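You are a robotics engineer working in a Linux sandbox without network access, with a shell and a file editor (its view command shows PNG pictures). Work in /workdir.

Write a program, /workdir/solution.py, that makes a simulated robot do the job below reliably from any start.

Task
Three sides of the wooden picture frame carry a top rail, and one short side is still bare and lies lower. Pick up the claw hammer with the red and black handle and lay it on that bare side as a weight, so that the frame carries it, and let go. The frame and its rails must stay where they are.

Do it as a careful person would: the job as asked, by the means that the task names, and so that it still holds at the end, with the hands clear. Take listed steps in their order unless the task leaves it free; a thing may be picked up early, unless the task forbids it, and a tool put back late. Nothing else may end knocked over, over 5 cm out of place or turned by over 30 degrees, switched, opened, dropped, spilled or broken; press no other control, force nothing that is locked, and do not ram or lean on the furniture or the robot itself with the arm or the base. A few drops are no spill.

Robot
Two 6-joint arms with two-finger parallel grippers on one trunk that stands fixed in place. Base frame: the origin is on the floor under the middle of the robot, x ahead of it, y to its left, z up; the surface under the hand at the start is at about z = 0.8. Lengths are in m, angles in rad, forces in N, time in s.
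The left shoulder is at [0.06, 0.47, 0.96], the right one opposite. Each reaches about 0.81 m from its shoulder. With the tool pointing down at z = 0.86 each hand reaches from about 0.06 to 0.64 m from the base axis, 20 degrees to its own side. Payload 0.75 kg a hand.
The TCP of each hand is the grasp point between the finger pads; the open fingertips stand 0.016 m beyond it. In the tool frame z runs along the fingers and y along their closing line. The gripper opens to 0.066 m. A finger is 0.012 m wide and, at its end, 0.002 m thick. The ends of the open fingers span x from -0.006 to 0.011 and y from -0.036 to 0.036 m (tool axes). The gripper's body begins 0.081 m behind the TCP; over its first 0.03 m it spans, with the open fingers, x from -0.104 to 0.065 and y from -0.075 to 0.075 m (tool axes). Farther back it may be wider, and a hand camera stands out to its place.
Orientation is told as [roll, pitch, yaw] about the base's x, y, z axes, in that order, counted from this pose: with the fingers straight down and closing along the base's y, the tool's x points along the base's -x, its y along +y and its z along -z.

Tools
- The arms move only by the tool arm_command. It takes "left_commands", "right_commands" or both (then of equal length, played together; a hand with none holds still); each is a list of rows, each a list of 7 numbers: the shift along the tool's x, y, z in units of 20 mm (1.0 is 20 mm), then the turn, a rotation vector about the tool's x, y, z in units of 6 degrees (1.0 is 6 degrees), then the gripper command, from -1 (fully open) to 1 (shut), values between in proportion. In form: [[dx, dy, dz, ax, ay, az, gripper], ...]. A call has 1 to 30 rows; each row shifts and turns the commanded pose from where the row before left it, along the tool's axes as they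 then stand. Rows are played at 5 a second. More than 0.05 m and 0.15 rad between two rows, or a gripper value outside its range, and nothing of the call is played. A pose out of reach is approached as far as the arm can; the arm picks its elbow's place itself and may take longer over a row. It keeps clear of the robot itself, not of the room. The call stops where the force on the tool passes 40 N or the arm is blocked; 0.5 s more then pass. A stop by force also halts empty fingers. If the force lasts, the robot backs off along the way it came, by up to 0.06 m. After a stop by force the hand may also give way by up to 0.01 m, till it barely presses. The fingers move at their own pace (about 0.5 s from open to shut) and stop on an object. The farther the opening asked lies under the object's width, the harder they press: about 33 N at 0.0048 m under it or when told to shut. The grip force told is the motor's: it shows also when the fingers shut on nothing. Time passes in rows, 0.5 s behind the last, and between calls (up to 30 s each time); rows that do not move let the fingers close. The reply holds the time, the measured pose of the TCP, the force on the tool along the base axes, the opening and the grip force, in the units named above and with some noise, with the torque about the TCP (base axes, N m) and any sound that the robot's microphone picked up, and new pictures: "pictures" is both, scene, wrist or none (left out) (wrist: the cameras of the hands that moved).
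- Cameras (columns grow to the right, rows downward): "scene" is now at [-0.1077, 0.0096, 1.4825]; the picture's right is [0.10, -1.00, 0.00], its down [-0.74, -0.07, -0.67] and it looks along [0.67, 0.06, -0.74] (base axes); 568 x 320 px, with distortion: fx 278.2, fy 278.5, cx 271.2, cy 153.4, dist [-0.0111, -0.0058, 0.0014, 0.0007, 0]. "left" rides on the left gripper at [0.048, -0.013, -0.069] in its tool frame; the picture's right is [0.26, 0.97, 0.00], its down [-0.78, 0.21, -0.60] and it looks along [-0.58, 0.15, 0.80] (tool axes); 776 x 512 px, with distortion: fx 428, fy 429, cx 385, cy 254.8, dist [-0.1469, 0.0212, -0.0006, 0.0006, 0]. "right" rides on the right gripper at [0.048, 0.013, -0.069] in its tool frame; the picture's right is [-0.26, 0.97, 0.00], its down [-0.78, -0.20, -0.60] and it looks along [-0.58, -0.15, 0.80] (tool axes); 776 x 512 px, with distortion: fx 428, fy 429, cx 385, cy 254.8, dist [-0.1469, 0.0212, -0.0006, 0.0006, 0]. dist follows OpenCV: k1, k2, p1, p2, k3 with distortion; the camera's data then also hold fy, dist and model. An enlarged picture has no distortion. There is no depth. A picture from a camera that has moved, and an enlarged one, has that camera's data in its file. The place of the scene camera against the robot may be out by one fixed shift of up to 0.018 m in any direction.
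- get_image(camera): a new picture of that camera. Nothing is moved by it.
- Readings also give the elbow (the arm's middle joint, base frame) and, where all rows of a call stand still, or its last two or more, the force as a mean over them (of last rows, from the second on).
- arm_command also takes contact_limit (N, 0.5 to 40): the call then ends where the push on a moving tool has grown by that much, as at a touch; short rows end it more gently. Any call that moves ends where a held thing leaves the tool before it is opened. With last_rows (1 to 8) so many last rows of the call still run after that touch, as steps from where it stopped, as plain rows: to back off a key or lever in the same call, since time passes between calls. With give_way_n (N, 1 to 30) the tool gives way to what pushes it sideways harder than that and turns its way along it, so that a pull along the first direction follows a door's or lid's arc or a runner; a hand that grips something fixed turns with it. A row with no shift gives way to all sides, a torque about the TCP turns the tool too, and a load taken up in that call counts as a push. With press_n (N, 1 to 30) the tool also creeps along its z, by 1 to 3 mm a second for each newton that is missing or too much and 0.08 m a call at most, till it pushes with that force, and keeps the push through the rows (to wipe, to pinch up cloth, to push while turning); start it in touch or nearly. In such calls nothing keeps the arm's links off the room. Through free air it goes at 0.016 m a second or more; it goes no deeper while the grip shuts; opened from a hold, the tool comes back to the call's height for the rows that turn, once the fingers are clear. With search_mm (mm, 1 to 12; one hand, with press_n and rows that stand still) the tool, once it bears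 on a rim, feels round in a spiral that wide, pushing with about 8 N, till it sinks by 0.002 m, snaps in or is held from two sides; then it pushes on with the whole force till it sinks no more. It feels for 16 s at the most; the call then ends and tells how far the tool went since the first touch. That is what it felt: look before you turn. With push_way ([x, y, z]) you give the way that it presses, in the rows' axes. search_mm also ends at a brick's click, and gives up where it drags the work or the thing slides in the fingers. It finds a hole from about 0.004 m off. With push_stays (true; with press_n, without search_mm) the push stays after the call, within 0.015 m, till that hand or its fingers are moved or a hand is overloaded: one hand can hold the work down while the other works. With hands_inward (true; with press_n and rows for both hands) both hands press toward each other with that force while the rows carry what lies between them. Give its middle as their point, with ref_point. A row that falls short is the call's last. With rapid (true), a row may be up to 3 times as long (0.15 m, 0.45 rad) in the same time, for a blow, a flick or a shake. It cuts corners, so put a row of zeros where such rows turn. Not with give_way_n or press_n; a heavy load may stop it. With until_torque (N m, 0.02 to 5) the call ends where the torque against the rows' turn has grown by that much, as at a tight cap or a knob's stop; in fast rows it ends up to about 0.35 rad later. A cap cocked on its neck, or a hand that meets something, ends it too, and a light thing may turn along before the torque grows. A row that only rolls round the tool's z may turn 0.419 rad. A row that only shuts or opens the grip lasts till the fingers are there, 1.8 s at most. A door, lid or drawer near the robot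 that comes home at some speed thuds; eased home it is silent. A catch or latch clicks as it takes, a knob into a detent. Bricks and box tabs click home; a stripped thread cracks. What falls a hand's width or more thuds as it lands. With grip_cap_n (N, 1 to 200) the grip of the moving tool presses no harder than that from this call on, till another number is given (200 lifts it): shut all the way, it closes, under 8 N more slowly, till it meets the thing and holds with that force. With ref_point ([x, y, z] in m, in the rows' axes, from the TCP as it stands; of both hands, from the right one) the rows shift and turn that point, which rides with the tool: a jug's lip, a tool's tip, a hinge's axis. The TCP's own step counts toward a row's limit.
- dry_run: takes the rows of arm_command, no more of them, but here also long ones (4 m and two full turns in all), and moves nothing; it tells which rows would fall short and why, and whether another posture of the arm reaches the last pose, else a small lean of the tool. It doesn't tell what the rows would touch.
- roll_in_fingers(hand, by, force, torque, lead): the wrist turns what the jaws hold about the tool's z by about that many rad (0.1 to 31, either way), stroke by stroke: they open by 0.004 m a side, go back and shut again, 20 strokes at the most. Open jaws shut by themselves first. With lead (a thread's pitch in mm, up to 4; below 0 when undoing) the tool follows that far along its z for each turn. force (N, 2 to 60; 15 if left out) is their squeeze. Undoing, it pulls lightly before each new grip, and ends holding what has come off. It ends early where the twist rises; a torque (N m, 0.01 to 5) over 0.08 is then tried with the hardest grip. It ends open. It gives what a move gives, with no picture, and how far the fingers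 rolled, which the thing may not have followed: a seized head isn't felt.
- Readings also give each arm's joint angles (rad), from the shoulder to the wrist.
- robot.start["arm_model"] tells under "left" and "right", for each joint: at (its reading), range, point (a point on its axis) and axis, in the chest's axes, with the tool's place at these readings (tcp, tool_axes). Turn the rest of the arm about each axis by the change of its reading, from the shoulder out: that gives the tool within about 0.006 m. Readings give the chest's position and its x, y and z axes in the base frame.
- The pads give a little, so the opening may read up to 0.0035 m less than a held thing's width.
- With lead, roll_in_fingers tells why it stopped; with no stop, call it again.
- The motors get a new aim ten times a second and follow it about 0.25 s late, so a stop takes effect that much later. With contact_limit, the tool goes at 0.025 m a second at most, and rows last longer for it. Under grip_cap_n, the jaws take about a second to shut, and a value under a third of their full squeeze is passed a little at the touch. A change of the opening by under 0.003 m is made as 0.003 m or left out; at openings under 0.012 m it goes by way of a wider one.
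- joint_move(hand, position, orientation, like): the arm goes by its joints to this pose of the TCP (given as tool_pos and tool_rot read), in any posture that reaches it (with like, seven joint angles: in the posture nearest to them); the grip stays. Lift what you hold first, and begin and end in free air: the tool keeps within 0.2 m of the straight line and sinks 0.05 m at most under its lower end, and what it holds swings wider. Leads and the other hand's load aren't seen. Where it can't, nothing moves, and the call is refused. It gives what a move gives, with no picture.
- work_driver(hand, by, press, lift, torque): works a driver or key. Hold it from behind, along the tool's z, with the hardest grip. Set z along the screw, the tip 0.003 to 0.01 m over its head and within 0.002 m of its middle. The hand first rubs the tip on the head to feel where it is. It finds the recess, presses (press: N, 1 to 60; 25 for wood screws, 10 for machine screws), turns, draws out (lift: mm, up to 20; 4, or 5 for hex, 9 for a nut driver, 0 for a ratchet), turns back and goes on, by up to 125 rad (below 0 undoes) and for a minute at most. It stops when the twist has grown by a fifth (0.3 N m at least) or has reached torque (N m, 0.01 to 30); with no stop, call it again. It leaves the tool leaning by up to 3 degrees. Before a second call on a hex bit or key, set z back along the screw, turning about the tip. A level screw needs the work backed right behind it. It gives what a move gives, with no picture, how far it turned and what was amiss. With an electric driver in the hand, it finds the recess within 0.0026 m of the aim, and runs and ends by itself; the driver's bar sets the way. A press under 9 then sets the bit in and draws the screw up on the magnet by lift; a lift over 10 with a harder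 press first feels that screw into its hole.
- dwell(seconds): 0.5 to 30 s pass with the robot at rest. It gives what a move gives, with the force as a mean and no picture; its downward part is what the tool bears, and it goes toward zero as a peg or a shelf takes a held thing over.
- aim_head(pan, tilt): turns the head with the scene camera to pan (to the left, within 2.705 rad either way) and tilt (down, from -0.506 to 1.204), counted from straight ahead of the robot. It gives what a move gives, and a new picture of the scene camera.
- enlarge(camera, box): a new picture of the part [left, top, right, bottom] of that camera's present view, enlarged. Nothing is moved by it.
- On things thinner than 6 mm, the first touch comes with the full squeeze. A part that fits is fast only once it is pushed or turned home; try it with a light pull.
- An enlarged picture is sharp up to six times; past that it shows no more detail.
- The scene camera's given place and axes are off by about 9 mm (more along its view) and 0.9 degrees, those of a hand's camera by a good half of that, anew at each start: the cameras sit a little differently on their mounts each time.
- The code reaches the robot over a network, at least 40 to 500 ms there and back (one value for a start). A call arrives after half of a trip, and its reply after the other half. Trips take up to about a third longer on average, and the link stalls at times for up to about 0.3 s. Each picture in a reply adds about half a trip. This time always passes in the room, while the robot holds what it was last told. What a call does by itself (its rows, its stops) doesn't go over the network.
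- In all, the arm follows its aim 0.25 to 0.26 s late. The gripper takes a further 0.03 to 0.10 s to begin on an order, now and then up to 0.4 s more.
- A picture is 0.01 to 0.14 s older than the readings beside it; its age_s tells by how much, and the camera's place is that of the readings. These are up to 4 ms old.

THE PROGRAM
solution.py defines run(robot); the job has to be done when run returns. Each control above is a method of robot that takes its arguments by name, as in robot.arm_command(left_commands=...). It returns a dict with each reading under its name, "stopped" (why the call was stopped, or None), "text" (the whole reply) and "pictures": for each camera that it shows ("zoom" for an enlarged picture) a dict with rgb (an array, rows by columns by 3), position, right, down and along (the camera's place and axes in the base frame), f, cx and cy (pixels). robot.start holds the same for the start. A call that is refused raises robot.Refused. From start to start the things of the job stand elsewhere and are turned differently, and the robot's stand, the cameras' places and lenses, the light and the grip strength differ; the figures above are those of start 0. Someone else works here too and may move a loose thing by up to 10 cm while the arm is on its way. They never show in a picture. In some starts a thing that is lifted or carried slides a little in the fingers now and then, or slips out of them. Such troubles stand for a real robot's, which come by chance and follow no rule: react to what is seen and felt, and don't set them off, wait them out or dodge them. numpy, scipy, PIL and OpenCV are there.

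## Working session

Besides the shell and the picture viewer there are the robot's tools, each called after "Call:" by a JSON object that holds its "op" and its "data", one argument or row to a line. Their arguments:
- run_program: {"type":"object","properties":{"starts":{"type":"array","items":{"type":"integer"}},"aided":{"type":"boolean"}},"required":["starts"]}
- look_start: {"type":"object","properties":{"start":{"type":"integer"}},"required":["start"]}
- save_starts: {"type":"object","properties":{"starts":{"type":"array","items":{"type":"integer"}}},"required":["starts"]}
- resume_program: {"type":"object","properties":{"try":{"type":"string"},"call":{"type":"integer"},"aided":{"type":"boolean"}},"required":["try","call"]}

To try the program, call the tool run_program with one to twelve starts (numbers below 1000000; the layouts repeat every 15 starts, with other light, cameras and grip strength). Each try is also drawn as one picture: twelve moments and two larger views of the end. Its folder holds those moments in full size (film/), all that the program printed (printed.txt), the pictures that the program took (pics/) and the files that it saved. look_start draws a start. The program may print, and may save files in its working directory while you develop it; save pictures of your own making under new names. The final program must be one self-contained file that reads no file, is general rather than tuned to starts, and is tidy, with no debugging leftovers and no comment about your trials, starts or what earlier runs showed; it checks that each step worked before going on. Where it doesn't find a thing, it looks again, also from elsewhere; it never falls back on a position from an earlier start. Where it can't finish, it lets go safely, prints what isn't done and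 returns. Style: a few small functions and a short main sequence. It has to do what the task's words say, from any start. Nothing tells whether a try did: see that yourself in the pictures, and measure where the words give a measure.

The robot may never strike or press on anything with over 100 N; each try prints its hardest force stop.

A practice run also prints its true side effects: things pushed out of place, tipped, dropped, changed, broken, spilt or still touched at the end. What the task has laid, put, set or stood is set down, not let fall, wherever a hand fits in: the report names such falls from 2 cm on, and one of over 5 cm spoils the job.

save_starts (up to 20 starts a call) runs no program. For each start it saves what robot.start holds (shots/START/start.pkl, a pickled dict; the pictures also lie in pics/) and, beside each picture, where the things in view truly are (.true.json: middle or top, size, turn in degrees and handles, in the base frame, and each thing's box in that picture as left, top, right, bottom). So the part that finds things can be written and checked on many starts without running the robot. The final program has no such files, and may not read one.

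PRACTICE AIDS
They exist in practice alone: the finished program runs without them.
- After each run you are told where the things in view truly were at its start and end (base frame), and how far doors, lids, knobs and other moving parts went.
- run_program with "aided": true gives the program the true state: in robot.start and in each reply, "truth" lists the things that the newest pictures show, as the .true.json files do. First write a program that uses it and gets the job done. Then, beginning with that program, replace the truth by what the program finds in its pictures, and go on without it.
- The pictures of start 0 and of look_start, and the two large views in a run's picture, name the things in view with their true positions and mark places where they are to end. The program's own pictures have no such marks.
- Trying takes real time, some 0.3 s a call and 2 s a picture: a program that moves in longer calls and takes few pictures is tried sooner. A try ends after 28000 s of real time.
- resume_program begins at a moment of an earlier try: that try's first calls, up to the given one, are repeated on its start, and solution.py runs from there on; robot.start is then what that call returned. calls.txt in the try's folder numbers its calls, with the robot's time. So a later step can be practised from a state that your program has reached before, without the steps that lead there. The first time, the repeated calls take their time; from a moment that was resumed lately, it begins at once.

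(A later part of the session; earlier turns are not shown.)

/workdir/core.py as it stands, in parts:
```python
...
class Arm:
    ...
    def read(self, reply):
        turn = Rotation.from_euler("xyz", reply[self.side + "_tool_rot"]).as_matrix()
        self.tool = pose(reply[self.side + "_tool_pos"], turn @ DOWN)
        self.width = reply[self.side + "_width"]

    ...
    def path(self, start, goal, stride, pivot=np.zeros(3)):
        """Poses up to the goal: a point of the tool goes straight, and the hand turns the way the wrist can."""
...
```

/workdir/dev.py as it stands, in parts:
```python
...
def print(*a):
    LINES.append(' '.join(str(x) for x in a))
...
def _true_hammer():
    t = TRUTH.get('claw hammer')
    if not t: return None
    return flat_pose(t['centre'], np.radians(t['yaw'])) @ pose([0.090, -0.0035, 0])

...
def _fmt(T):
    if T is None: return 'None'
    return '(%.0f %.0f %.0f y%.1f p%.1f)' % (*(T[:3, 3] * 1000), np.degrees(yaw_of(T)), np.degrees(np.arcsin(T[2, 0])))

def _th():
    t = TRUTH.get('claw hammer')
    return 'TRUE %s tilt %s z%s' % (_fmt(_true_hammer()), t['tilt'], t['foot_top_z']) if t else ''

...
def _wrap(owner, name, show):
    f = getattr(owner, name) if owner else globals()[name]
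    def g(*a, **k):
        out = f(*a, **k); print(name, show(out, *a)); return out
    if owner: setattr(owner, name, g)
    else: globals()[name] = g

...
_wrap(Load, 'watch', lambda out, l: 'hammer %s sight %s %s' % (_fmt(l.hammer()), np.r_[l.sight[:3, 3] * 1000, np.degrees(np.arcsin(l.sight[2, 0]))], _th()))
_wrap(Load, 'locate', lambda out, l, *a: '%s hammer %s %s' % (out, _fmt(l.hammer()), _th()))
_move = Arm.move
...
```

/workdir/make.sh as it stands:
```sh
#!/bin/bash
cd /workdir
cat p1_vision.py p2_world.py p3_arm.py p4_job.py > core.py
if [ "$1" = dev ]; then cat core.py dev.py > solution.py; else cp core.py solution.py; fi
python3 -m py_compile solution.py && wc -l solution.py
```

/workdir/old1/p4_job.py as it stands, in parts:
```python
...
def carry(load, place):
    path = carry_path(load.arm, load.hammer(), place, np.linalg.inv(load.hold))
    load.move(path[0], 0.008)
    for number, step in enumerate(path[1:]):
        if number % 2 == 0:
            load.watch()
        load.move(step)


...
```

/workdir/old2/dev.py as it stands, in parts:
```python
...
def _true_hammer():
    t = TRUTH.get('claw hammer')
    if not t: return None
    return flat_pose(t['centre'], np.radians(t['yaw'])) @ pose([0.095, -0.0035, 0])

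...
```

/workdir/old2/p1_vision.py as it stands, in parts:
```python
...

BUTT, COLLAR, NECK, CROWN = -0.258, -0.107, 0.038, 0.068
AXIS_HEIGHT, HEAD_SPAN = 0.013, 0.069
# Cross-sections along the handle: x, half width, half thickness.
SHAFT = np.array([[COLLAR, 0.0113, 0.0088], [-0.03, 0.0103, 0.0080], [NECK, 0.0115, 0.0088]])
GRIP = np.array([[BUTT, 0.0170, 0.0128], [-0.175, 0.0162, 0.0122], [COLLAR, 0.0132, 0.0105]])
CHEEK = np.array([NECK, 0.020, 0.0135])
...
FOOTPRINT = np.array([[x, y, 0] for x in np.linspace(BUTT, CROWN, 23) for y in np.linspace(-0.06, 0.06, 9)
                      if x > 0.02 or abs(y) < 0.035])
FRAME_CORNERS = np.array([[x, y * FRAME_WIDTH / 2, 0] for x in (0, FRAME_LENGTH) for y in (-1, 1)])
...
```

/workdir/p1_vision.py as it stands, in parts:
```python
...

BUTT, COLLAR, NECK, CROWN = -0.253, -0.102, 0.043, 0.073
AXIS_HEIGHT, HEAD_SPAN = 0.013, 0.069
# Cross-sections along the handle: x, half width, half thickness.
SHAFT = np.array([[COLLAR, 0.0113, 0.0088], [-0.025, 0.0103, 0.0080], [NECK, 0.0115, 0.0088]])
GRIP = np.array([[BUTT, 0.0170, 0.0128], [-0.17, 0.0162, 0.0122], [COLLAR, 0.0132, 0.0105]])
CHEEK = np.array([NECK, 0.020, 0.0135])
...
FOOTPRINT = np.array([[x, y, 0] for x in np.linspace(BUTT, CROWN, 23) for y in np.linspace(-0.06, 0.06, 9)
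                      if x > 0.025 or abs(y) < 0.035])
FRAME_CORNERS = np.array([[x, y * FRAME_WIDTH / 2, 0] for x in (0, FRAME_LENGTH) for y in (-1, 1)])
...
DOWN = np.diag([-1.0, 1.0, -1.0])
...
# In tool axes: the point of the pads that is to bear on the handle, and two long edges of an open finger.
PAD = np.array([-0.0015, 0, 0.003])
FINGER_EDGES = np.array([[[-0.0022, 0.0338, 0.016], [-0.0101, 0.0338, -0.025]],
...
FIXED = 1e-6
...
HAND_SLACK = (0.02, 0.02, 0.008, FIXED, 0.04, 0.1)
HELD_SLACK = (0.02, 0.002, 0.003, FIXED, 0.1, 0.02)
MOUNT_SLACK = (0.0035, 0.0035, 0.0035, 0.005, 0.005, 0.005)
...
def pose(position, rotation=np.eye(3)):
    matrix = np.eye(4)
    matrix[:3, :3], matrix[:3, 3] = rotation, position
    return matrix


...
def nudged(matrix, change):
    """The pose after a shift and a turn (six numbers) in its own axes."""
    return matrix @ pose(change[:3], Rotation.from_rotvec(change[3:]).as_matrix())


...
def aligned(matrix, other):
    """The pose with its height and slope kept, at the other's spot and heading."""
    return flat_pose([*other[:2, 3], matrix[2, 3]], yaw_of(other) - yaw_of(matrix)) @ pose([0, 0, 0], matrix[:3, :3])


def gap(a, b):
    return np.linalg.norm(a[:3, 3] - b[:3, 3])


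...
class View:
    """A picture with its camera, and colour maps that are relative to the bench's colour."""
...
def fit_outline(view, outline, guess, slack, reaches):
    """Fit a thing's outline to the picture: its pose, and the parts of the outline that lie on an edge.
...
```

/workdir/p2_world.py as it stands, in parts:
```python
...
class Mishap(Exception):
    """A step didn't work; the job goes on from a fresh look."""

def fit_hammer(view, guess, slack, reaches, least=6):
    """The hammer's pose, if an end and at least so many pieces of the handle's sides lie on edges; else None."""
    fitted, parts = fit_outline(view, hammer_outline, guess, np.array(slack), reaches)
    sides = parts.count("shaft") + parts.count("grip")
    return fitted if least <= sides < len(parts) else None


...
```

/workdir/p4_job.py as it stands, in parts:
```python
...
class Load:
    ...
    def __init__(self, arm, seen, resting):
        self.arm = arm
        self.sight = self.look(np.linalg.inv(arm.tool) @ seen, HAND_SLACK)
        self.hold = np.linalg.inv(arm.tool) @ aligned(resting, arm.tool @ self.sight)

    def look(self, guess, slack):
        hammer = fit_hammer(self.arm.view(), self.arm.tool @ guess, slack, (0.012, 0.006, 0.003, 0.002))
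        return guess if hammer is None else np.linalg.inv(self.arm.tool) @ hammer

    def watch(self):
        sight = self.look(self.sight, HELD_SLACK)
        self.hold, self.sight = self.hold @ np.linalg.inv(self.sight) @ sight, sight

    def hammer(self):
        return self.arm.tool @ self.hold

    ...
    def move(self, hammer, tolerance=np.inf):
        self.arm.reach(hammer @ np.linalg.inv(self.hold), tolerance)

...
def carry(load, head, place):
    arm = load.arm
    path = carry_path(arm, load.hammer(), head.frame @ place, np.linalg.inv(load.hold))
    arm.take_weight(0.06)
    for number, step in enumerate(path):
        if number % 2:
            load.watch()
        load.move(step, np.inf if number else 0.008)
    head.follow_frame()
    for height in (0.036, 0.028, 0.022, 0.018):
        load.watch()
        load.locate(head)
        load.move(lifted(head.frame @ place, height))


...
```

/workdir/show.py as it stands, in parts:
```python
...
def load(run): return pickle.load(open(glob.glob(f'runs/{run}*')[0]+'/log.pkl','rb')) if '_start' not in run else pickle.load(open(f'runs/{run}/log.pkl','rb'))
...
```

Call:
{"op": "run_program", "data": {
  "starts": [4,19],
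  "aided": true
}}

```text
start 4: the program ran to its end; ended at 507 s after 324 calls; force stops 0; side effects: claw hammer was let fall 3 cm into its place; picture: runs/012_start4/film.png
truly, at the start (base frame, m): claw hammer middle [0.356, -0.229, 0.813], turned -109.0 degrees; frame front side top [0.271, 0.216, 0.813], turned -92.0 degrees; long mitred rail middle [0.513, 0.015, 0.819], turned -2.0 degrees; picture frame middle [0.526, 0.205, 0.806], turned -90.0 degrees; long mitred rail middle [0.538, 0.393, 0.819], turned 177.0 degrees
truly, at the end (base frame, m): claw hammer middle [0.423, -0.19, 0.813], turned -106.0 degrees; frame front side top [0.271, 0.216, 0.813], turned -92.0 degrees; sheet sander switch middle [0.531, -0.563, 0.969], slid to 0.0 (shut 0.0, open 0.01); pliers middle [0.285, -0.57, 0.808], turned -52.0 degrees; knotty offcut middle [0.27, 0.555, 0.806], turned -89.0 degrees; belt sander plug middle [0.343, 0.658, 0.812], turned 162.0 degrees; rear paper clamp middle [0.47, -0.603, 0.819], turned to -0.0 degrees (shut 0.0, open 70.0); sheet sander middle [0.525, -0.57, 0.883], turned 52.0 degrees; belt sander cord middle [0.46, 0.731, 0.809]; long mitred rail middle [0.538, 0.393, 0.819], turned 177.0 degrees; black dust bag middle [0.266, 0.842, 0.819]; front paper clamp middle [0.581, -0.46, 0.819], turned to -0.0 degrees (shut 0.0, open 70.0)
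truly, parts that move: sheet sander switch slides from 0 (shut) to 10 (open) mm: 0 at the start, 0 to 0 on the way, 0 at the end; rear paper clamp turns from 0 (shut) to 70 (open) degrees: -0 at the start, -0 to -0 on the way, -0 at the end; front paper clamp turns from 0 (shut) to 70 (open) degrees: -0 at the start, -0 to -0 on the way, -0 at the end
plan mount [-0.2  5.1  3.5]
plan mount [ 8.   5.9 -6.2]
plan -1 0.49 -3 | al -6.5 dep 7.7 p -28.9 | lift al -6.3 dep 7.5 p -28.8 | 16: 0.0 | 12: 0.1 | 9: 15.5
plan -1 0.49 3 | al -0.5 dep 6.9 p -28.8 | lift al -0.9 dep 12.1 p -28.6 | 16: 0.1 | 12: 0.0 | 9: -1.0 | 7: -5.1
plan -1 0.49 9 | al 6.2 dep 7.6 p -28.5 | lift al 6.4 dep 7.9 p -28.4 | 16: -5.1
plan 1 0.49 -6 | al -2.0 dep 7.2 p 27.2 | lift al -2.4 dep 7.9 p 27.1 | 16: -0.1 | 12: -2.3 | 9: -5.8
plan 1 0.49 -12 | al -9.2 dep 9.4 p 25.9 | lift al -9.5 dep 10.1 p 25.7 | 16: 0.1 | 12: 0.5 | 9: 0.5 | 7: -0.1
plan 1 0.49 -18 | al -16.0 dep 7.6 p 26.6 | lift al -18.6 dep 8.9 p 26.9 | 16: 0.5 | 12: 0.3 | 9: 8.7
plan -1 0.10 -3 | al -4.2 dep 6.8 p -2.9 | lift al -4.1 dep 7.2 p -3.2 | 16: -0.2 | 12: -0.2 | 9: 1.0 | 7: 1.2
plan -1 0.10 7 | al 6.9 dep 6.7 p -4.1 | lift al 7.3 dep 7.2 p -4.1 | 16: -4.7
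plan 1 0.10 -5 | al -1.6 dep 5.0 p 5.0 | lift al -3.5 dep 6.8 p 3.7 | 16: -0.2 | 12: -0.0 | 9: 0.1 | 7: -0.0
plan 1 0.10 -15 | al -17.8 dep 5.4 p 6.4 | lift al -17.8 dep 5.4 p 6.4
FINAL (180 -492 0 y-104.0 p0.0) clear [ -83.3  -91.6 -391.3 -375.7 -350.  -324.3 -290.9] TRUE (393 -280 813 y-106.0 p0.0) tilt 1 z[0.798, 0.828]

start 19: the program ran to its end; ended at 478 s after 309 calls; force stops 0; side effects: none; picture: runs/012_start19/film.png
truly, at the start (base frame, m): claw hammer middle [0.356, -0.229, 0.813], turned -109.0 degrees; frame front side top [0.271, 0.216, 0.813], turned -92.0 degrees; long mitred rail middle [0.513, 0.015, 0.819], turned -2.0 degrees; picture frame middle [0.526, 0.205, 0.806], turned -90.0 degrees; front paper clamp middle [0.581, -0.46, 0.819], turned to -0.0 degrees (shut 0.0, open 70.0); sheet sander switch middle [0.531, -0.563, 0.969], slid to 0.0 (shut 0.0, open 0.01); sheet sander middle [0.525, -0.57, 0.883], turned 52.0 degrees; pencil middle [0.723, -0.3, 0.804], turned -90.0 degrees; rear paper clamp middle [0.47, -0.603, 0.819], turned to -0.0 degrees (shut 0.0, open 70.0); pliers middle [0.285, -0.57, 0.808], turned -52.0 degrees; long mitred rail middle [0.538, 0.393, 0.819], turned 177.0 degrees
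truly, at the end (base frame, m): claw hammer middle [0.405, -0.187, 0.813], turned -109.0 degrees; frame front side top [0.271, 0.216, 0.813], turned -92.0 degrees; sheet sander switch middle [0.531, -0.563, 0.969], slid to 0.0 (shut 0.0, open 0.01); pliers middle [0.285, -0.57, 0.808], turned -52.0 degrees; knotty offcut middle [0.27, 0.555, 0.806], turned -89.0 degrees; belt sander plug middle [0.343, 0.658, 0.812], turned 162.0 degrees; rear paper clamp middle [0.47, -0.603, 0.819], turned to -0.0 degrees (shut 0.0, open 70.0); sheet sander middle [0.525, -0.57, 0.883], turned 52.0 degrees; belt sander cord middle [0.46, 0.731, 0.809]; long mitred rail middle [0.538, 0.393, 0.819], turned 177.0 degrees; black dust bag middle [0.266, 0.842, 0.819]; front paper clamp middle [0.581, -0.46, 0.819], turned to -0.0 degrees (shut 0.0, open 70.0)
truly, parts that move: front paper clamp turns from 0 (shut) to 70 (open) degrees: -0 at the start, -0 to -0 on the way, -0 at the end; sheet sander switch slides from 0 (shut) to 10 (open) mm: 0 at the start, 0 to 0 on the way, 0 at the end; rear paper clamp turns from 0 (shut) to 70 (open) degrees: -0 at the start, -0 to -0 on the way, -0 at the end
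plan mount [ 2.7  5.2 -0.9]
plan mount [-2.1  0.1  0.9]
plan -1 0.49 -3 | al -6.9 dep 4.4 p -28.8 | lift al -7.1 dep 4.6 p -28.7 | 16: 11.5
plan -1 0.49 3 | al -0.2 dep 4.9 p -28.6 | lift al -0.5 dep 4.6 p -28.7 | 16: 0.1 | 12: 0.0 | 9: 0.0
plan -1 0.49 9 | al 5.1 dep 4.6 p -28.9the hammer slipped out of the fingers
plan 1 0.49 -6 | al -3.1 dep 5.7 p 27.1 | lift al -6.2 dep 6.0 p 27.9 | 16: -0.2 | 12: -0.2 | 9: -5.8
plan 1 0.49 -12 | al -6.8 dep 7.6 p 27.4 | lift al -8.0 dep 7.6 p 27.7 | 16: 0.0 | 12: -0.1 | 9: -0.2
plan 1 0.49 -18 | al -16.3 dep 5.6 p 27.9 | lift al -18.0 dep 6.4 p 28.1 | 16: 11.2
plan -1 0.10 -3 | al -3.0 dep 4.9 p -4.1 | lift al -3.3 dep 5.3 p -4.1 | 16: -0.0 | 12: -0.0 | 9: 0.4 | 7: 5.7
plan -1 0.10 7 | al 6.9 dep 5.7 p -3.8 | lift al 6.7 dep 5.9 p -3.9 | 16: 0.1 | 12: 0.0 | 9: -8.1
plan 1 0.10 -5 | al -2.5 dep 4.7 p 5.3 | lift al -3.6 dep 5.4 p 5.4 | 16: -0.1 | 12: -0.3 | 9: -0.7 | 7: -2.2
plan 1 0.10 -15 | al -17.7 dep 4.6 p 7.2 | lift al -19.6 dep 4.3 p 7.7 | 16: 0.4 | 12: 0.6 | 9: 21.1
FINAL (157 -488 0 y-107.0 p0.0) clear [ -82.2  -92.1 -374.9 -354.5 -328.  -301.5 -267.1] TRUE (371 -276 813 y-109.0 p0.0) tilt 1 z[0.798, 0.828]
```

```bash
cd /workdir; python3 - <<'E'
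def sub(f,a,b):
    s=open(f).read(); assert s.count(a)==1,(f,a,s.count(a)); open(f,'w').write(s.replace(a,b))
sub('p1_vision.py','-0.258, -0.107, 0.038, 0.068','-0.253, -0.102, 0.043, 0.073')
sub('p1_vision.py','[-0.03, 0.0103, 0.0080]','[-0.025, 0.0103, 0.0080]')
sub('p1_vision.py','[-0.175, 0.0162, 0.0122]','[-0.17, 0.0162, 0.0122]')
sub('p1_vision.py','if x > 0.02 or abs(y) < 0.035','if x > 0.025 or abs(y) < 0.035')
sub('p1_vision.py','PAD = np.array([0.0033, 0, 0.003])','PAD = np.array([-0.0015, 0, 0.003])')
sub('dev.py','pose([0.095, -0.0035, 0])','pose([0.090, -0.0035, 0])')
E
./make.sh; cat > t_watch.py <<'E'
import pickle
exec(open('core.py').read())
np.set_printoptions(precision=1,suppress=True,linewidth=200)
import sys
for run in sys.argv[1:]:
  L=pickle.load(open(f'runs/{run}/log.pkl','rb'))
  for e in L:
    if e['cam'] not in('left','right'): continue
    f=[x for x in e.get('fits',[]) if x[0]=='hammer_outline']
    if not f: continue
    _,cam,guess,T=f[0]
    p,r=e['tool'][e['cam']]; tool=pose(p,Rotation.from_euler('xyz',r).as_matrix()@DOWN)
    guess=guess@pose([-.005,0,0])
    if gap(guess,tool)>0.03 or p[2]<0.845: continue
    v=View(e['pic']); v.camera=cam
    out=[]
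    for pitch in (0,.2,-.2):
        T,parts=fit_outline(v,hammer_outline,nudged(guess,[0,0,0,0,pitch,0]),np.array((0.02,0.002,0.005,FIXED,0.15,0.02)),(0.012,0.006,0.003,0.002))
        s=np.linalg.inv(tool)@T; sides=parts.count('shaft')+parts.count('grip')
        out.append('%5.1f %5.1f p%5.1f s%2d e%d'%(s[0,3]*1000,s[2,3]*1000,np.degrees(np.arcsin(s[2,0])),sides,len(parts)-sides))
    g=np.linalg.inv(tool)@guess
    print(e['n'],'guess p%5.1f'%np.degrees(np.arcsin(g[2,0])),' | '.join(out),'tilt',e['truth']['claw hammer']['tilt'])
E
python3 t_watch.py 009_start4 011_start4
```

```text
775 solution.py
21 guess p-28.2  25.1  10.8 p -8.6 s18 e0 |  15.9  13.1 p -6.6 s19 e1 |  15.4  13.3 p -9.7 s15 e0 tilt 20
24 guess p-28.2  23.3  10.6 p -8.4 s18 e0 |  16.4  12.5 p -6.6 s19 e1 |  15.6  12.6 p -7.9 s17 e0 tilt 21
27 guess p-28.2  23.2  10.5 p -8.4 s18 e0 |  18.8  12.0 p -6.3 s19 e1 |  31.3   0.1 p-17.2 s15 e0 tilt 21
30 guess p-28.2  12.4  13.0 p -7.2 s18 e0 |  16.3  12.6 p -6.8 s19 e2 |  34.5   0.3 p-17.2 s15 e0 tilt 21
33 guess p -8.1  11.4  13.3 p -6.9 s26 e3 |  11.6  13.3 p -6.8 s23 e3 |  26.8  11.0 p -7.8 s24 e0 tilt 3
38 guess p -7.0  10.9  13.5 p -6.6 s26 e3 |  11.2  13.8 p -6.3 s25 e3 |  11.1  13.3 p -6.7 s25 e3 tilt 3
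41 guess p -6.6  11.7  13.0 p -6.8 s25 e3 |  11.8  13.1 p -6.7 s25 e3 |  11.6  13.0 p -6.8 s26 e3 tilt 4
44 guess p -6.8  10.7  13.7 p -7.0 s26 e3 |  11.3  14.1 p -6.5 s26 e3 |  11.1  13.8 p -6.8 s27 e2 tilt 4
47 guess p -6.7  10.7  13.8 p -7.2 s27 e3 |  10.8  13.9 p -7.1 s27 e3 |  10.7  13.7 p -7.2 s28 e3 tilt 3
88 guess p 17.4   6.4  -3.9 p 17.2 s11 e3 |   5.5  -3.6 p 17.7 s11 e3 |   7.0  -4.0 p 16.8 s11 e3 tilt 2
93 guess p 17.2   7.1  -4.4 p 17.1 s11 e3 |   6.1  -4.0 p 17.6 s11 e3 |   7.9  -4.6 p 16.6 s11 e3 tilt 2
96 guess p 17.2   5.5  -3.5 p 17.3 s11 e3 |   4.4  -3.1 p 17.9 s11 e3 |   6.7  -4.0 p 16.7 s11 e3 tilt 2
99 guess p 17.3   5.3  -3.6 p 17.4 s11 e3 |   4.5  -3.3 p 17.8 s11 e3 |   6.5  -4.0 p 16.7 s11 e3 tilt 3
102 guess p 17.3   5.3  -3.6 p 17.5 s11 e3 |   4.2  -3.1 p 18.1 s11 e3 |   6.7  -4.1 p 16.8 s11 e3 tilt 3
25 guess p-17.2  -3.3   8.3 p-17.2 s28 e6 |  -3.3   8.3 p-17.2 s28 e6 |  -3.3   8.2 p-17.2 s28 e6 tilt 1
27 guess p-17.2  -3.5   8.9 p-17.2 s27 e6 |  -3.5   9.0 p-17.1 s27 e6 |  -3.5   8.8 p-17.2 s27 e6 tilt 1
29 guess p-17.2  -3.6   8.3 p-17.1 s28 e6 |  -3.6   8.3 p-17.1 s28 e6 |  -3.6   8.3 p-17.1 s28 e6 tilt 1
31 guess p-17.0  -3.4   8.2 p-17.2 s28 e6 |  -3.4   8.2 p-17.1 s28 e6 |  -3.4   8.1 p-17.2 s28 e6 tilt 1
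57 guess p-17.3   7.7   6.4 p-17.3 s26 e7 |   7.6   6.4 p-17.3 s26 e7 |   7.7   6.4 p-17.3 s26 e7 tilt 1
59 guess p-17.3   7.7   6.3 p-17.2 s27 e6 |   7.7   6.3 p-17.2 s27 e6 |   7.7   6.3 p-17.3 s27 e6 tilt 1
61 guess p-17.2   8.0   6.1 p-12.9 s26 e7 |   8.0   6.2 p-12.9 s26 e7 |   8.1   6.1 p-12.9 s26 e8 tilt 5
63 guess p-12.9   6.1  11.2 p  0.9 s22 e4 |   6.1  11.2 p  0.9 s22 e4 |   6.2  11.1 p  0.8 s22 e4 tilt 17
95 guess p-16.6  34.2  -1.8 p-23.2 s 4 e0 |  31.6   1.0 p-12.5 s 4 e0 |  61.7  -0.7 p-38.0 s12 e0 tilt 1
146 guess p 16.5   8.6   5.8 p 16.1 s12 e3 |   8.0   6.0 p 16.6 s12 e3 |   8.7   5.7 p 16.0 s12 e3 tilt 0
148 guess p 16.1   7.9   7.4 p 10.4 s12 e3 |   7.1   7.8 p 10.9 s12 e3 |   8.6   7.2 p  9.9 s12 e3 tilt 6
150 guess p 10.7   8.0   7.7 p  9.6 s12 e3 |   7.3   7.9 p 10.2 s12 e3 |   8.5   7.6 p  9.1 s12 e3 tilt 7
176 guess p 17.4   4.4   6.1 p 16.9 s13 e3 |   3.6   6.4 p 17.3 s13 e3 |   4.5   6.1 p 16.7 s13 e3 tilt 1
178 guess p 16.9   4.3   6.4 p 16.6 s13 e3 |   3.7   6.7 p 16.9 s13 e3 |   4.8   6.2 p 16.4 s13 e3 tilt 1
180 guess p 16.6   4.0   7.1 p 13.5 s13 e3 |   3.7   7.3 p 13.6 s13 e3 |   4.7   6.9 p 13.1 s13 e3 tilt 3
182 guess p 13.4   3.5   7.9 p  9.1 s13 e3 |   3.0   8.1 p  9.4 s12 e3 |   4.1   7.8 p  8.5 s12 e3 tilt 8
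214 guess p 15.5  -3.4   8.4 p 15.2 s14 e3 |  -5.0   9.2 p 15.7 s13 e3 |  -2.9   8.1 p 14.9 s14 e3 tilt 0
216 guess p 15.2  -4.0   8.6 p 15.7 s14 e3 |  -4.4   8.8 p 15.9 s14 e3 |  -3.1   8.2 p 15.3 s14 e3 tilt 0
218 guess p 15.7  -4.4   9.2 p 15.8 s14 e3 |  -5.1   9.4 p 16.2 s14 e3 |  -3.9   8.9 p 15.5 s14 e3 tilt 0
220 guess p 15.7  -4.5   9.1 p 15.8 s13 e3 |  -5.0   9.3 p 16.1 s13 e3 |  -4.4   9.1 p 15.7 s14 e3 tilt 1
```

```bash
cd /workdir; python3 - <<'E'
def sub(f,a,b):
    s=open(f).read(); assert s.count(a)==1,(f,a,s.count(a)); open(f,'w').write(s.replace(a,b))
sub('p1_vision.py','HELD_SLACK = (0.02, 0.002, 0.003, FIXED, 0.1, 0.02)','HELD_SLACK = (0.005, 0.002, 0.005, FIXED, 0.15, 0.02)')
sub('p2_world.py','''def fit_hammer(view, guess, slack, reaches, least=6):
    """The hammer's pose, if an end and at least so many pieces of the handle's sides lie on edges; else None."""
    fitted, parts = fit_outline(view, hammer_outline, guess, np.array(slack), reaches)
    sides = parts.count("shaft") + parts.count("grip")
    return fitted if least <= sides < len(parts) else None
''','''def fit_hammer(view, guess, slack, reaches, sides=6, ends=1):
    """The hammer's pose, if at least so many pieces of the handle's sides and ends lie on edges; else None."""
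    fitted, parts = fit_outline(view, hammer_outline, guess, np.array(slack), reaches)
    on_sides = parts.count("shaft") + parts.count("grip")
    return fitted if on_sides >= sides and len(parts) - on_sides >= ends else None
''')
sub('p4_job.py','''        self.hold = np.linalg.inv(arm.tool) @ aligned(resting, arm.tool @ self.sight)
''','''        self.hold = np.linalg.inv(arm.tool) @ aligned(resting, arm.tool @ self.sight)
        self.slope = self.sight[2, 0]
''')
sub('p4_job.py','(0.012, 0.006, 0.003, 0.002))\n        return guess','(0.012, 0.006, 0.003, 0.002), 8, 0)\n        return guess')
sub('p4_job.py','''    def hammer(self):
''','''    def check_grip(self):
        depth = self.sight[2, 3] - self.sight[0, 3] * self.sight[2, 0] / self.sight[0, 0]
        if depth > 0.0125 or abs(self.sight[2, 0] - self.slope) > 0.14:
            raise Mishap("the hammer has slid in the fingers")

    def hammer(self):
''')
sub('p4_job.py','''    for number, step in enumerate(path):
        if number % 2:
            load.watch()
        load.move(step, np.inf if number else 0.008)
''','''    load.move(path[0], 0.008)
    for step in path[1:]:
        load.watch()
        load.check_grip()
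        load.move(step)
''')
sub('dev.py',"_wrap(Load, 'locate', lambda out, l, *a: '%s hammer %s %s' % (out, _fmt(l.hammer()), _th()))","_wrap(Load, 'locate', lambda out, l, *a: 'hammer %s %s' % (_fmt(l.hammer()), _th()))")
E
./make.sh dev; python3 t_plan.py 2>&1 | cut -c1-220 | head -50
```

```text
869 solution.py
0 [ 0.301 -0.288] -144
    drag right -1 0.30 -0.07 [ 0.358 -0.247] -144 strain 0.446 0.440 over 0.014 cost 0.022 n 3 t 0.3
    drag right -1 0.30 0.00 [ 0.333 -0.264] 176 strain 0.446 0.440 over -0.030 cost 0.007 n 5 t 0.3
    carry right 1 0.49 -0.00 [0.327 0.09 ] 82 strain 0.440 0.531 over -0.029 cost -0.025 n 11 t 0.1
    carry left -1 0.30 0.00 [0.332 0.283] 76 strain 0.440 0.440 over -0.030 cost -0.028 n 6 t 0.0
1 [ 0.298 -0.312] -89
    carry right 1 0.49 -0.00 [0.277 0.14 ] 82 strain 0.440 0.555 over -0.006 cost 0.001 n 18 t 0.1
    carry left 1 0.30 -0.00 [0.282 0.333] 76 strain 0.440 0.440 over -0.030 cost -0.028 n 6 t 0.0
2 [ 0.309 -0.404] -88
    carry right -1 0.49 0.00 [0.327 0.098] -80 strain 0.440 0.554 over -0.006 cost -0.001 n 13 t 0.0
3 [ 0.555 -0.104] -5
    drag right 1 0.30 -0.14 [ 0.473 -0.161] -5 strain 0.486 0.440 over -0.010 cost 0.024 n 4 t 0.3
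    carry right 1 0.49 -0.00 [0.277 0.14 ] 82 strain 0.449 0.555 over -0.006 cost -0.002 n 10 t 0.1
    carry left 1 0.30 -0.00 [0.282 0.333] 76 strain 0.440 0.440 over -0.030 cost -0.028 n 6 t 0.0
4 [ 0.322 -0.318] -109
    carry right -1 0.49 0.00 [0.295 0.089] -89 strain 0.440 0.522 over -0.030 cost -0.025 n 11 t 0.1
    carry left 1 0.30 -0.00 [0.277 0.148] -80 strain 0.440 0.440 over -0.030 cost -0.029 n 3 t 0.0
6 [ 0.535 -0.234] -46
    drag right 1 0.30 -0.00 [ 0.468 -0.251] -46 strain 0.518 0.452 over -0.010 cost 0.024 n 3 t 0.3
    carry right 1 0.49 -0.00 [0.277 0.14 ] 82 strain 0.447 0.555 over -0.006 cost -0.000 n 14 t 0.1
    carry left 1 0.30 -0.00 [0.282 0.333] 76 strain 0.440 0.440 over -0.030 cost -0.028 n 6 t 0.0
7 [ 0.487 -0.326] -82
    carry right -1 0.49 0.00 [0.295 0.089] -89 strain 0.444 0.522 over -0.026 cost -0.021 n 12 t 0.1
    carry left 1 0.30 -0.00 [0.277 0.148] -80 strain 0.440 0.440 over -0.030 cost -0.029 n 3 t 0.0
9 [ 0.308 -0.36 ] -123
    carry right -1 0.49 0.00 [0.327 0.098] -80 strain 0.450 0.553 over -0.007 cost -0.002 n 12 t 0.0
10 [ 0.57  -0.132] -3
    drag right 1 0.30 -0.14 [ 0.474 -0.162] -3 strain 0.467 0.440 over -0.023 cost 0.013 n 4 t 0.3
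    carry right 1 0.49 -0.00 [0.277 0.09 ] 82 strain 0.447 0.509 over -0.023 cost -0.019 n 10 t 0.1
    carry left -1 0.30 0.00 [0.282 0.283] 76 strain 0.440 0.440 over -0.030 cost -0.028 n 6 t 0.0
11 [ 0.608 -0.165] 6
    drag right 1 0.30 -0.14 [ 0.479 -0.178] 6 strain 0.452 0.440 over -0.030 cost 0.006 n 4 t 0.3
    carry right 1 0.49 -0.00 [0.277 0.09 ] 82 strain 0.440 0.509 over -0.030 cost -0.026 n 9 t 0.1
    carry left -1 0.30 0.00 [0.282 0.283] 76 strain 0.440 0.440 over -0.030 cost -0.028 n 6 t 0.0
12 [ 0.543 -0.158] 4
    drag right 1 0.30 -0.07 [ 0.473 -0.163] 4 strain 0.467 0.440 over -0.030 cost 0.004 n 3 t 0.3
    carry right 1 0.49 -0.00 [0.277 0.09 ] 82 strain 0.440 0.509 over -0.030 cost -0.026 n 9 t 0.1
    carry left -1 0.30 0.00 [0.282 0.283] 76 strain 0.440 0.440 over -0.030 cost -0.028 n 6 t 0.0
13 [ 0.474 -0.387] -91
    carry right -1 0.49 0.00 [0.277 0.098] -80 strain 0.440 0.530 over -0.030 cost -0.025 n 13 t 0.0
```

Call:
{"op": "run_program", "data": {
  "starts": [0,3,5,6],
  "aided": true
}}

```text
start 0: the program ran to its end; ended at 257 s after 157 calls; force stops 0; side effects: none; picture: runs/013_start0/film.png
truly, at the start (base frame, m): claw hammer middle [0.38, -0.235, 0.813], turned -144.0 degrees; frame front side top [0.321, 0.216, 0.813], turned -92.0 degrees; long mitred rail middle [0.563, 0.015, 0.819], turned -2.0 degrees; picture frame middle [0.576, 0.205, 0.806], turned -90.0 degrees; long mitred rail middle [0.588, 0.393, 0.819], turned 177.0 degrees
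truly, at the end (base frame, m): claw hammer middle [0.311, 0.192, 0.826], turned 75.0 degrees; frame front side top [0.321, 0.215, 0.813], turned -92.0 degrees; pliers middle [0.334, -0.57, 0.808], turned -52.0 degrees; knotty offcut middle [0.32, 0.555, 0.806], turned -89.0 degrees; sheet sander switch middle [0.581, -0.563, 0.969], slid to 0.0 (shut 0.0, open 0.01); belt sander plug middle [0.393, 0.657, 0.812], turned 162.0 degrees; rear paper clamp middle [0.519, -0.603, 0.819], turned to -0.0 degrees (shut 0.0, open 70.0); sheet sander middle [0.575, -0.57, 0.883], turned 52.0 degrees; black dust bag middle [0.316, 0.842, 0.819]; belt sander cord middle [0.51, 0.731, 0.809]
truly, parts that move: sheet sander switch slides from 0 (shut) to 10 (open) mm: 0 at the start, 0 to 0 on the way, 0 at the end; rear paper clamp turns from 0 (shut) to 70 (open) degrees: -0 at the start, -0 to -0 on the way, -0 at the end; front paper clamp turns from 0 (shut) to 70 (open) degrees: -0 at the start, -0 to -0 on the way, -0 at the end
plan drag right facing -1 lean 0.30 along -0.07 to (359 -246 813 y-143.4 p0.0) strain 0.443 0.440 over 0.012
plan drag right facing -1 lean 0.30 along 0.00 to (341 -262 813 y176.8 p0.0) strain 0.440 0.440 over -0.030
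plan carry right facing 1 lean 0.49 along -0.00 to (326 88 834 y82.0 p-0.0) strain 0.440 0.529 over -0.030
plan carry left facing -1 lean 0.30 along 0.00 to (332 282 826 y76.0 p-0.0) strain 0.440 0.440 over -0.030
Done: the hammer lies on the frame's bare side.
FINAL (54 64 13 y77.0 p0.0) clear [17.8 46.6 76.4 30.3 19.3 26.  34.8] TRUE (338 278 826 y75.0 p0.0) tilt 1 z[0.811, 0.841]

start 3: the program ran to its end; ended at 263 s after 187 calls; force stops 0; side effects: none; picture: runs/013_start3/film.png
truly, at the start (base frame, m): claw hammer middle [0.461, -0.092, 0.813], turned -5.0 degrees; frame front side top [0.271, 0.266, 0.813], turned -92.0 degrees; picture frame middle [0.526, 0.255, 0.806], turned -90.0 degrees; long mitred rail middle [0.513, 0.065, 0.819], turned -2.0 degrees; long mitred rail middle [0.538, 0.443, 0.819], turned 177.0 degrees
truly, at the end (base frame, m): claw hammer middle [0.264, 0.245, 0.826], turned 76.0 degrees; frame front side top [0.271, 0.266, 0.813], turned -92.0 degrees; sheet sander switch middle [0.531, -0.513, 0.969], slid to 0.0 (shut 0.0, open 0.01); pliers middle [0.285, -0.52, 0.808], turned -52.0 degrees; knotty offcut middle [0.27, 0.605, 0.806], turned -89.0 degrees; belt sander plug middle [0.343, 0.708, 0.812], turned 162.0 degrees; rear paper clamp middle [0.47, -0.553, 0.819], turned to -0.0 degrees (shut 0.0, open 70.0); sheet sander middle [0.525, -0.52, 0.883], turned 52.0 degrees; long mitred rail middle [0.538, 0.443, 0.819], turned 177.0 degrees; belt sander cord middle [0.46, 0.781, 0.809]; front paper clamp middle [0.581, -0.41, 0.819], turned to -0.0 degrees (shut 0.0, open 70.0)
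truly, parts that move: rear paper clamp turns from 0 (shut) to 70 (open) degrees: -0 at the start, -0 to -0 on the way, -0 at the end; front paper clamp turns from 0 (shut) to 70 (open) degrees: -0 at the start, -0 to -0 on the way, -0 at the end; sheet sander switch slides from 0 (shut) to 10 (open) mm: 0 at the start, 0 to 0 on the way, 0 at the end
plan drag right facing 1 lean 0.30 along -0.14 to (471 -164 813 y-5.0 p-0.0) strain 0.482 0.440 over -0.011
plan carry right facing 1 lean 0.49 along -0.00 to (280 137 834 y82.1 p0.0) strain 0.453 0.554 over -0.007
Looking again: the hammer has slid in the fingers.
plan drag right facing 1 lean 0.30 along -0.07 to (468 -114 813 y24.4 p0.0) strain 0.460 0.440 over -0.011
plan carry right facing 1 lean 0.49 along -0.00 to (280 137 834 y82.1 p0.0) strain 0.454 0.554 over -0.007
plan carry left facing -1 lean 0.30 along 0.00 to (286 331 826 y76.1 p0.0) strain 0.440 0.440 over -0.030
Done: the hammer lies on the frame's bare side.
FINAL (56 66 13 y78.0 p0.0) clear [15.  43.5 75.1 28.7 16.5 22.8 30.9] TRUE (289 331 826 y76.0 p0.0) tilt 1 z[0.811, 0.841]

start 5: the program ran to its end; ended at 224 s after 170 calls; force stops 1, the hardest at 40 N; side effects: none; picture: runs/013_start5/film.png
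truly, at the start (base frame, m): claw hammer middle [0.332, -0.246, 0.813], turned -93.0 degrees; frame front side top [0.321, 0.216, 0.813], turned -92.0 degrees; long mitred rail middle [0.563, 0.015, 0.819], turned -2.0 degrees; picture frame middle [0.576, 0.205, 0.806], turned -90.0 degrees; sheet sander switch middle [0.581, -0.563, 0.969], slid to 0.0 (shut 0.0, open 0.01); pliers middle [0.334, -0.57, 0.808], turned -52.0 degrees
truly, at the end (base frame, m): claw hammer middle [0.311, 0.195, 0.826], turned 76.0 degrees; frame front side top [0.321, 0.215, 0.813], turned -92.0 degrees; pliers middle [0.334, -0.57, 0.808], turned -52.0 degrees; knotty offcut middle [0.32, 0.555, 0.806], turned -89.0 degrees; belt sander plug middle [0.393, 0.657, 0.812], turned 162.0 degrees; sheet sander switch middle [0.581, -0.563, 0.969], slid to 0.0 (shut 0.0, open 0.01); rear paper clamp middle [0.519, -0.603, 0.819], turned to -0.0 degrees (shut 0.0, open 70.0); sheet sander middle [0.575, -0.57, 0.883], turned 52.0 degrees; black dust bag middle [0.316, 0.842, 0.819]; belt sander cord middle [0.51, 0.731, 0.809]
truly, parts that move: sheet sander switch slides from 0 (shut) to 10 (open) mm: 0 at the start, 0 to 0 on the way, 0 at the end; rear paper clamp turns from 0 (shut) to 70 (open) degrees: -0 at the start, -0 to -0 on the way, -0 at the end; front paper clamp turns from 0 (shut) to 70 (open) degrees: -0 at the start, -0 to -0 on the way, -0 at the end
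plan carry right facing 1 lean 0.49 along -0.00 to (331 88 834 y81.9 p0.0) strain 0.440 0.531 over -0.029
Looking again: the hammer has slid in the fingers.
plan carry right facing 1 lean 0.49 along -0.00 to (331 88 834 y81.9 p-0.0) strain 0.440 0.531 over -0.029
Looking again: the right arm was stopped in row 2 (right hand): the force on the tool passed its limit at 40 N (the readings are from after the stop); the commanded pose is now the measured one.
plan carry left facing -1 lean 0.30 along 0.00 to (337 281 826 y75.9 p-0.0) strain 0.440 0.440 over -0.030
Looking again: the hammer slipped out of the fingers.
plan carry left facing 1 lean 0.30 along -0.00 to (337 281 826 y75.9 p-0.0) strain 0.440 0.440 over -0.030
Done: the hammer lies on the frame's bare side.
FINAL (53 67 13 y78.0 p0.0) clear [17.7 46.3 76.6 30.2 15.6 21.9 30. ] TRUE (336 281 826 y76.0 p0.0) tilt 1 z[0.811, 0.841]

start 6: the program ran to its end; ended at 182 s after 137 calls; force stops 1, the hardest at 40 N; side effects: none; picture: runs/013_start6/film.png
truly, at the start (base frame, m): claw hammer middle [0.472, -0.163, 0.813], turned -46.0 degrees; frame front side top [0.271, 0.266, 0.813], turned -92.0 degrees; long mitred rail middle [0.513, 0.065, 0.819], turned -2.0 degrees; picture frame middle [0.526, 0.255, 0.806], turned -90.0 degrees; long mitred rail middle [0.538, 0.443, 0.819], turned 177.0 degrees; front paper clamp middle [0.581, -0.41, 0.819], turned to -0.0 degrees (shut 0.0, open 70.0); short mitred rail middle [0.781, 0.244, 0.832], turned -90.0 degrees; pliers middle [0.284, -0.52, 0.808], turned -52.0 degrees
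truly, at the end (base frame, m): claw hammer middle [0.263, 0.243, 0.826], turned 75.0 degrees; frame front side top [0.271, 0.266, 0.813], turned -92.0 degrees; sheet sander switch middle [0.531, -0.513, 0.969], slid to 0.0 (shut 0.0, open 0.01); pliers middle [0.284, -0.52, 0.808], turned -52.0 degrees; knotty offcut middle [0.27, 0.605, 0.806], turned -89.0 degrees; belt sander plug middle [0.343, 0.707, 0.812], turned 162.0 degrees; rear paper clamp middle [0.469, -0.553, 0.819], turned to -0.0 degrees (shut 0.0, open 70.0); sheet sander middle [0.525, -0.52, 0.883], turned 52.0 degrees; long mitred rail middle [0.538, 0.443, 0.819], turned 177.0 degrees; belt sander cord middle [0.461, 0.781, 0.809]; front paper clamp middle [0.581, -0.41, 0.819], turned to -0.0 degrees (shut 0.0, open 70.0)
truly, parts that move: front paper clamp turns from 0 (shut) to 70 (open) degrees: -0 at the start, -0 to -0 on the way, -0 at the end; rear paper clamp turns from 0 (shut) to 70 (open) degrees: -0 at the start, -0 to -0 on the way, -0 at the end; sheet sander switch slides from 0 (shut) to 10 (open) mm: 0 at the start, 0 to 0 on the way, 0 at the end
plan drag right facing 1 lean 0.30 along -0.00 to (459 -221 813 y-45.8 p-0.0) strain 0.515 0.463 over -0.007
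plan carry right facing 1 lean 0.49 along -0.00 to (278 143 834 y81.6 p0.0) strain 0.464 0.558 over -0.002
Looking again: the right arm was stopped in row 2 (right hand): the force on the tool passed its limit at 40 N (the readings are from after the stop); the commanded pose is now the measured one.
plan carry left facing -1 lean 0.30 along 0.00 to (285 337 826 y75.6 p0.0) strain 0.440 0.440 over -0.030
Done: the hammer lies on the frame's bare side.
FINAL (56 64 13 y77.0 p0.0) clear [16.4 45.2 75.  28.9 19.2 26.  34.8] TRUE (290 329 826 y75.0 p0.0) tilt 1 z[0.811, 0.841]
```

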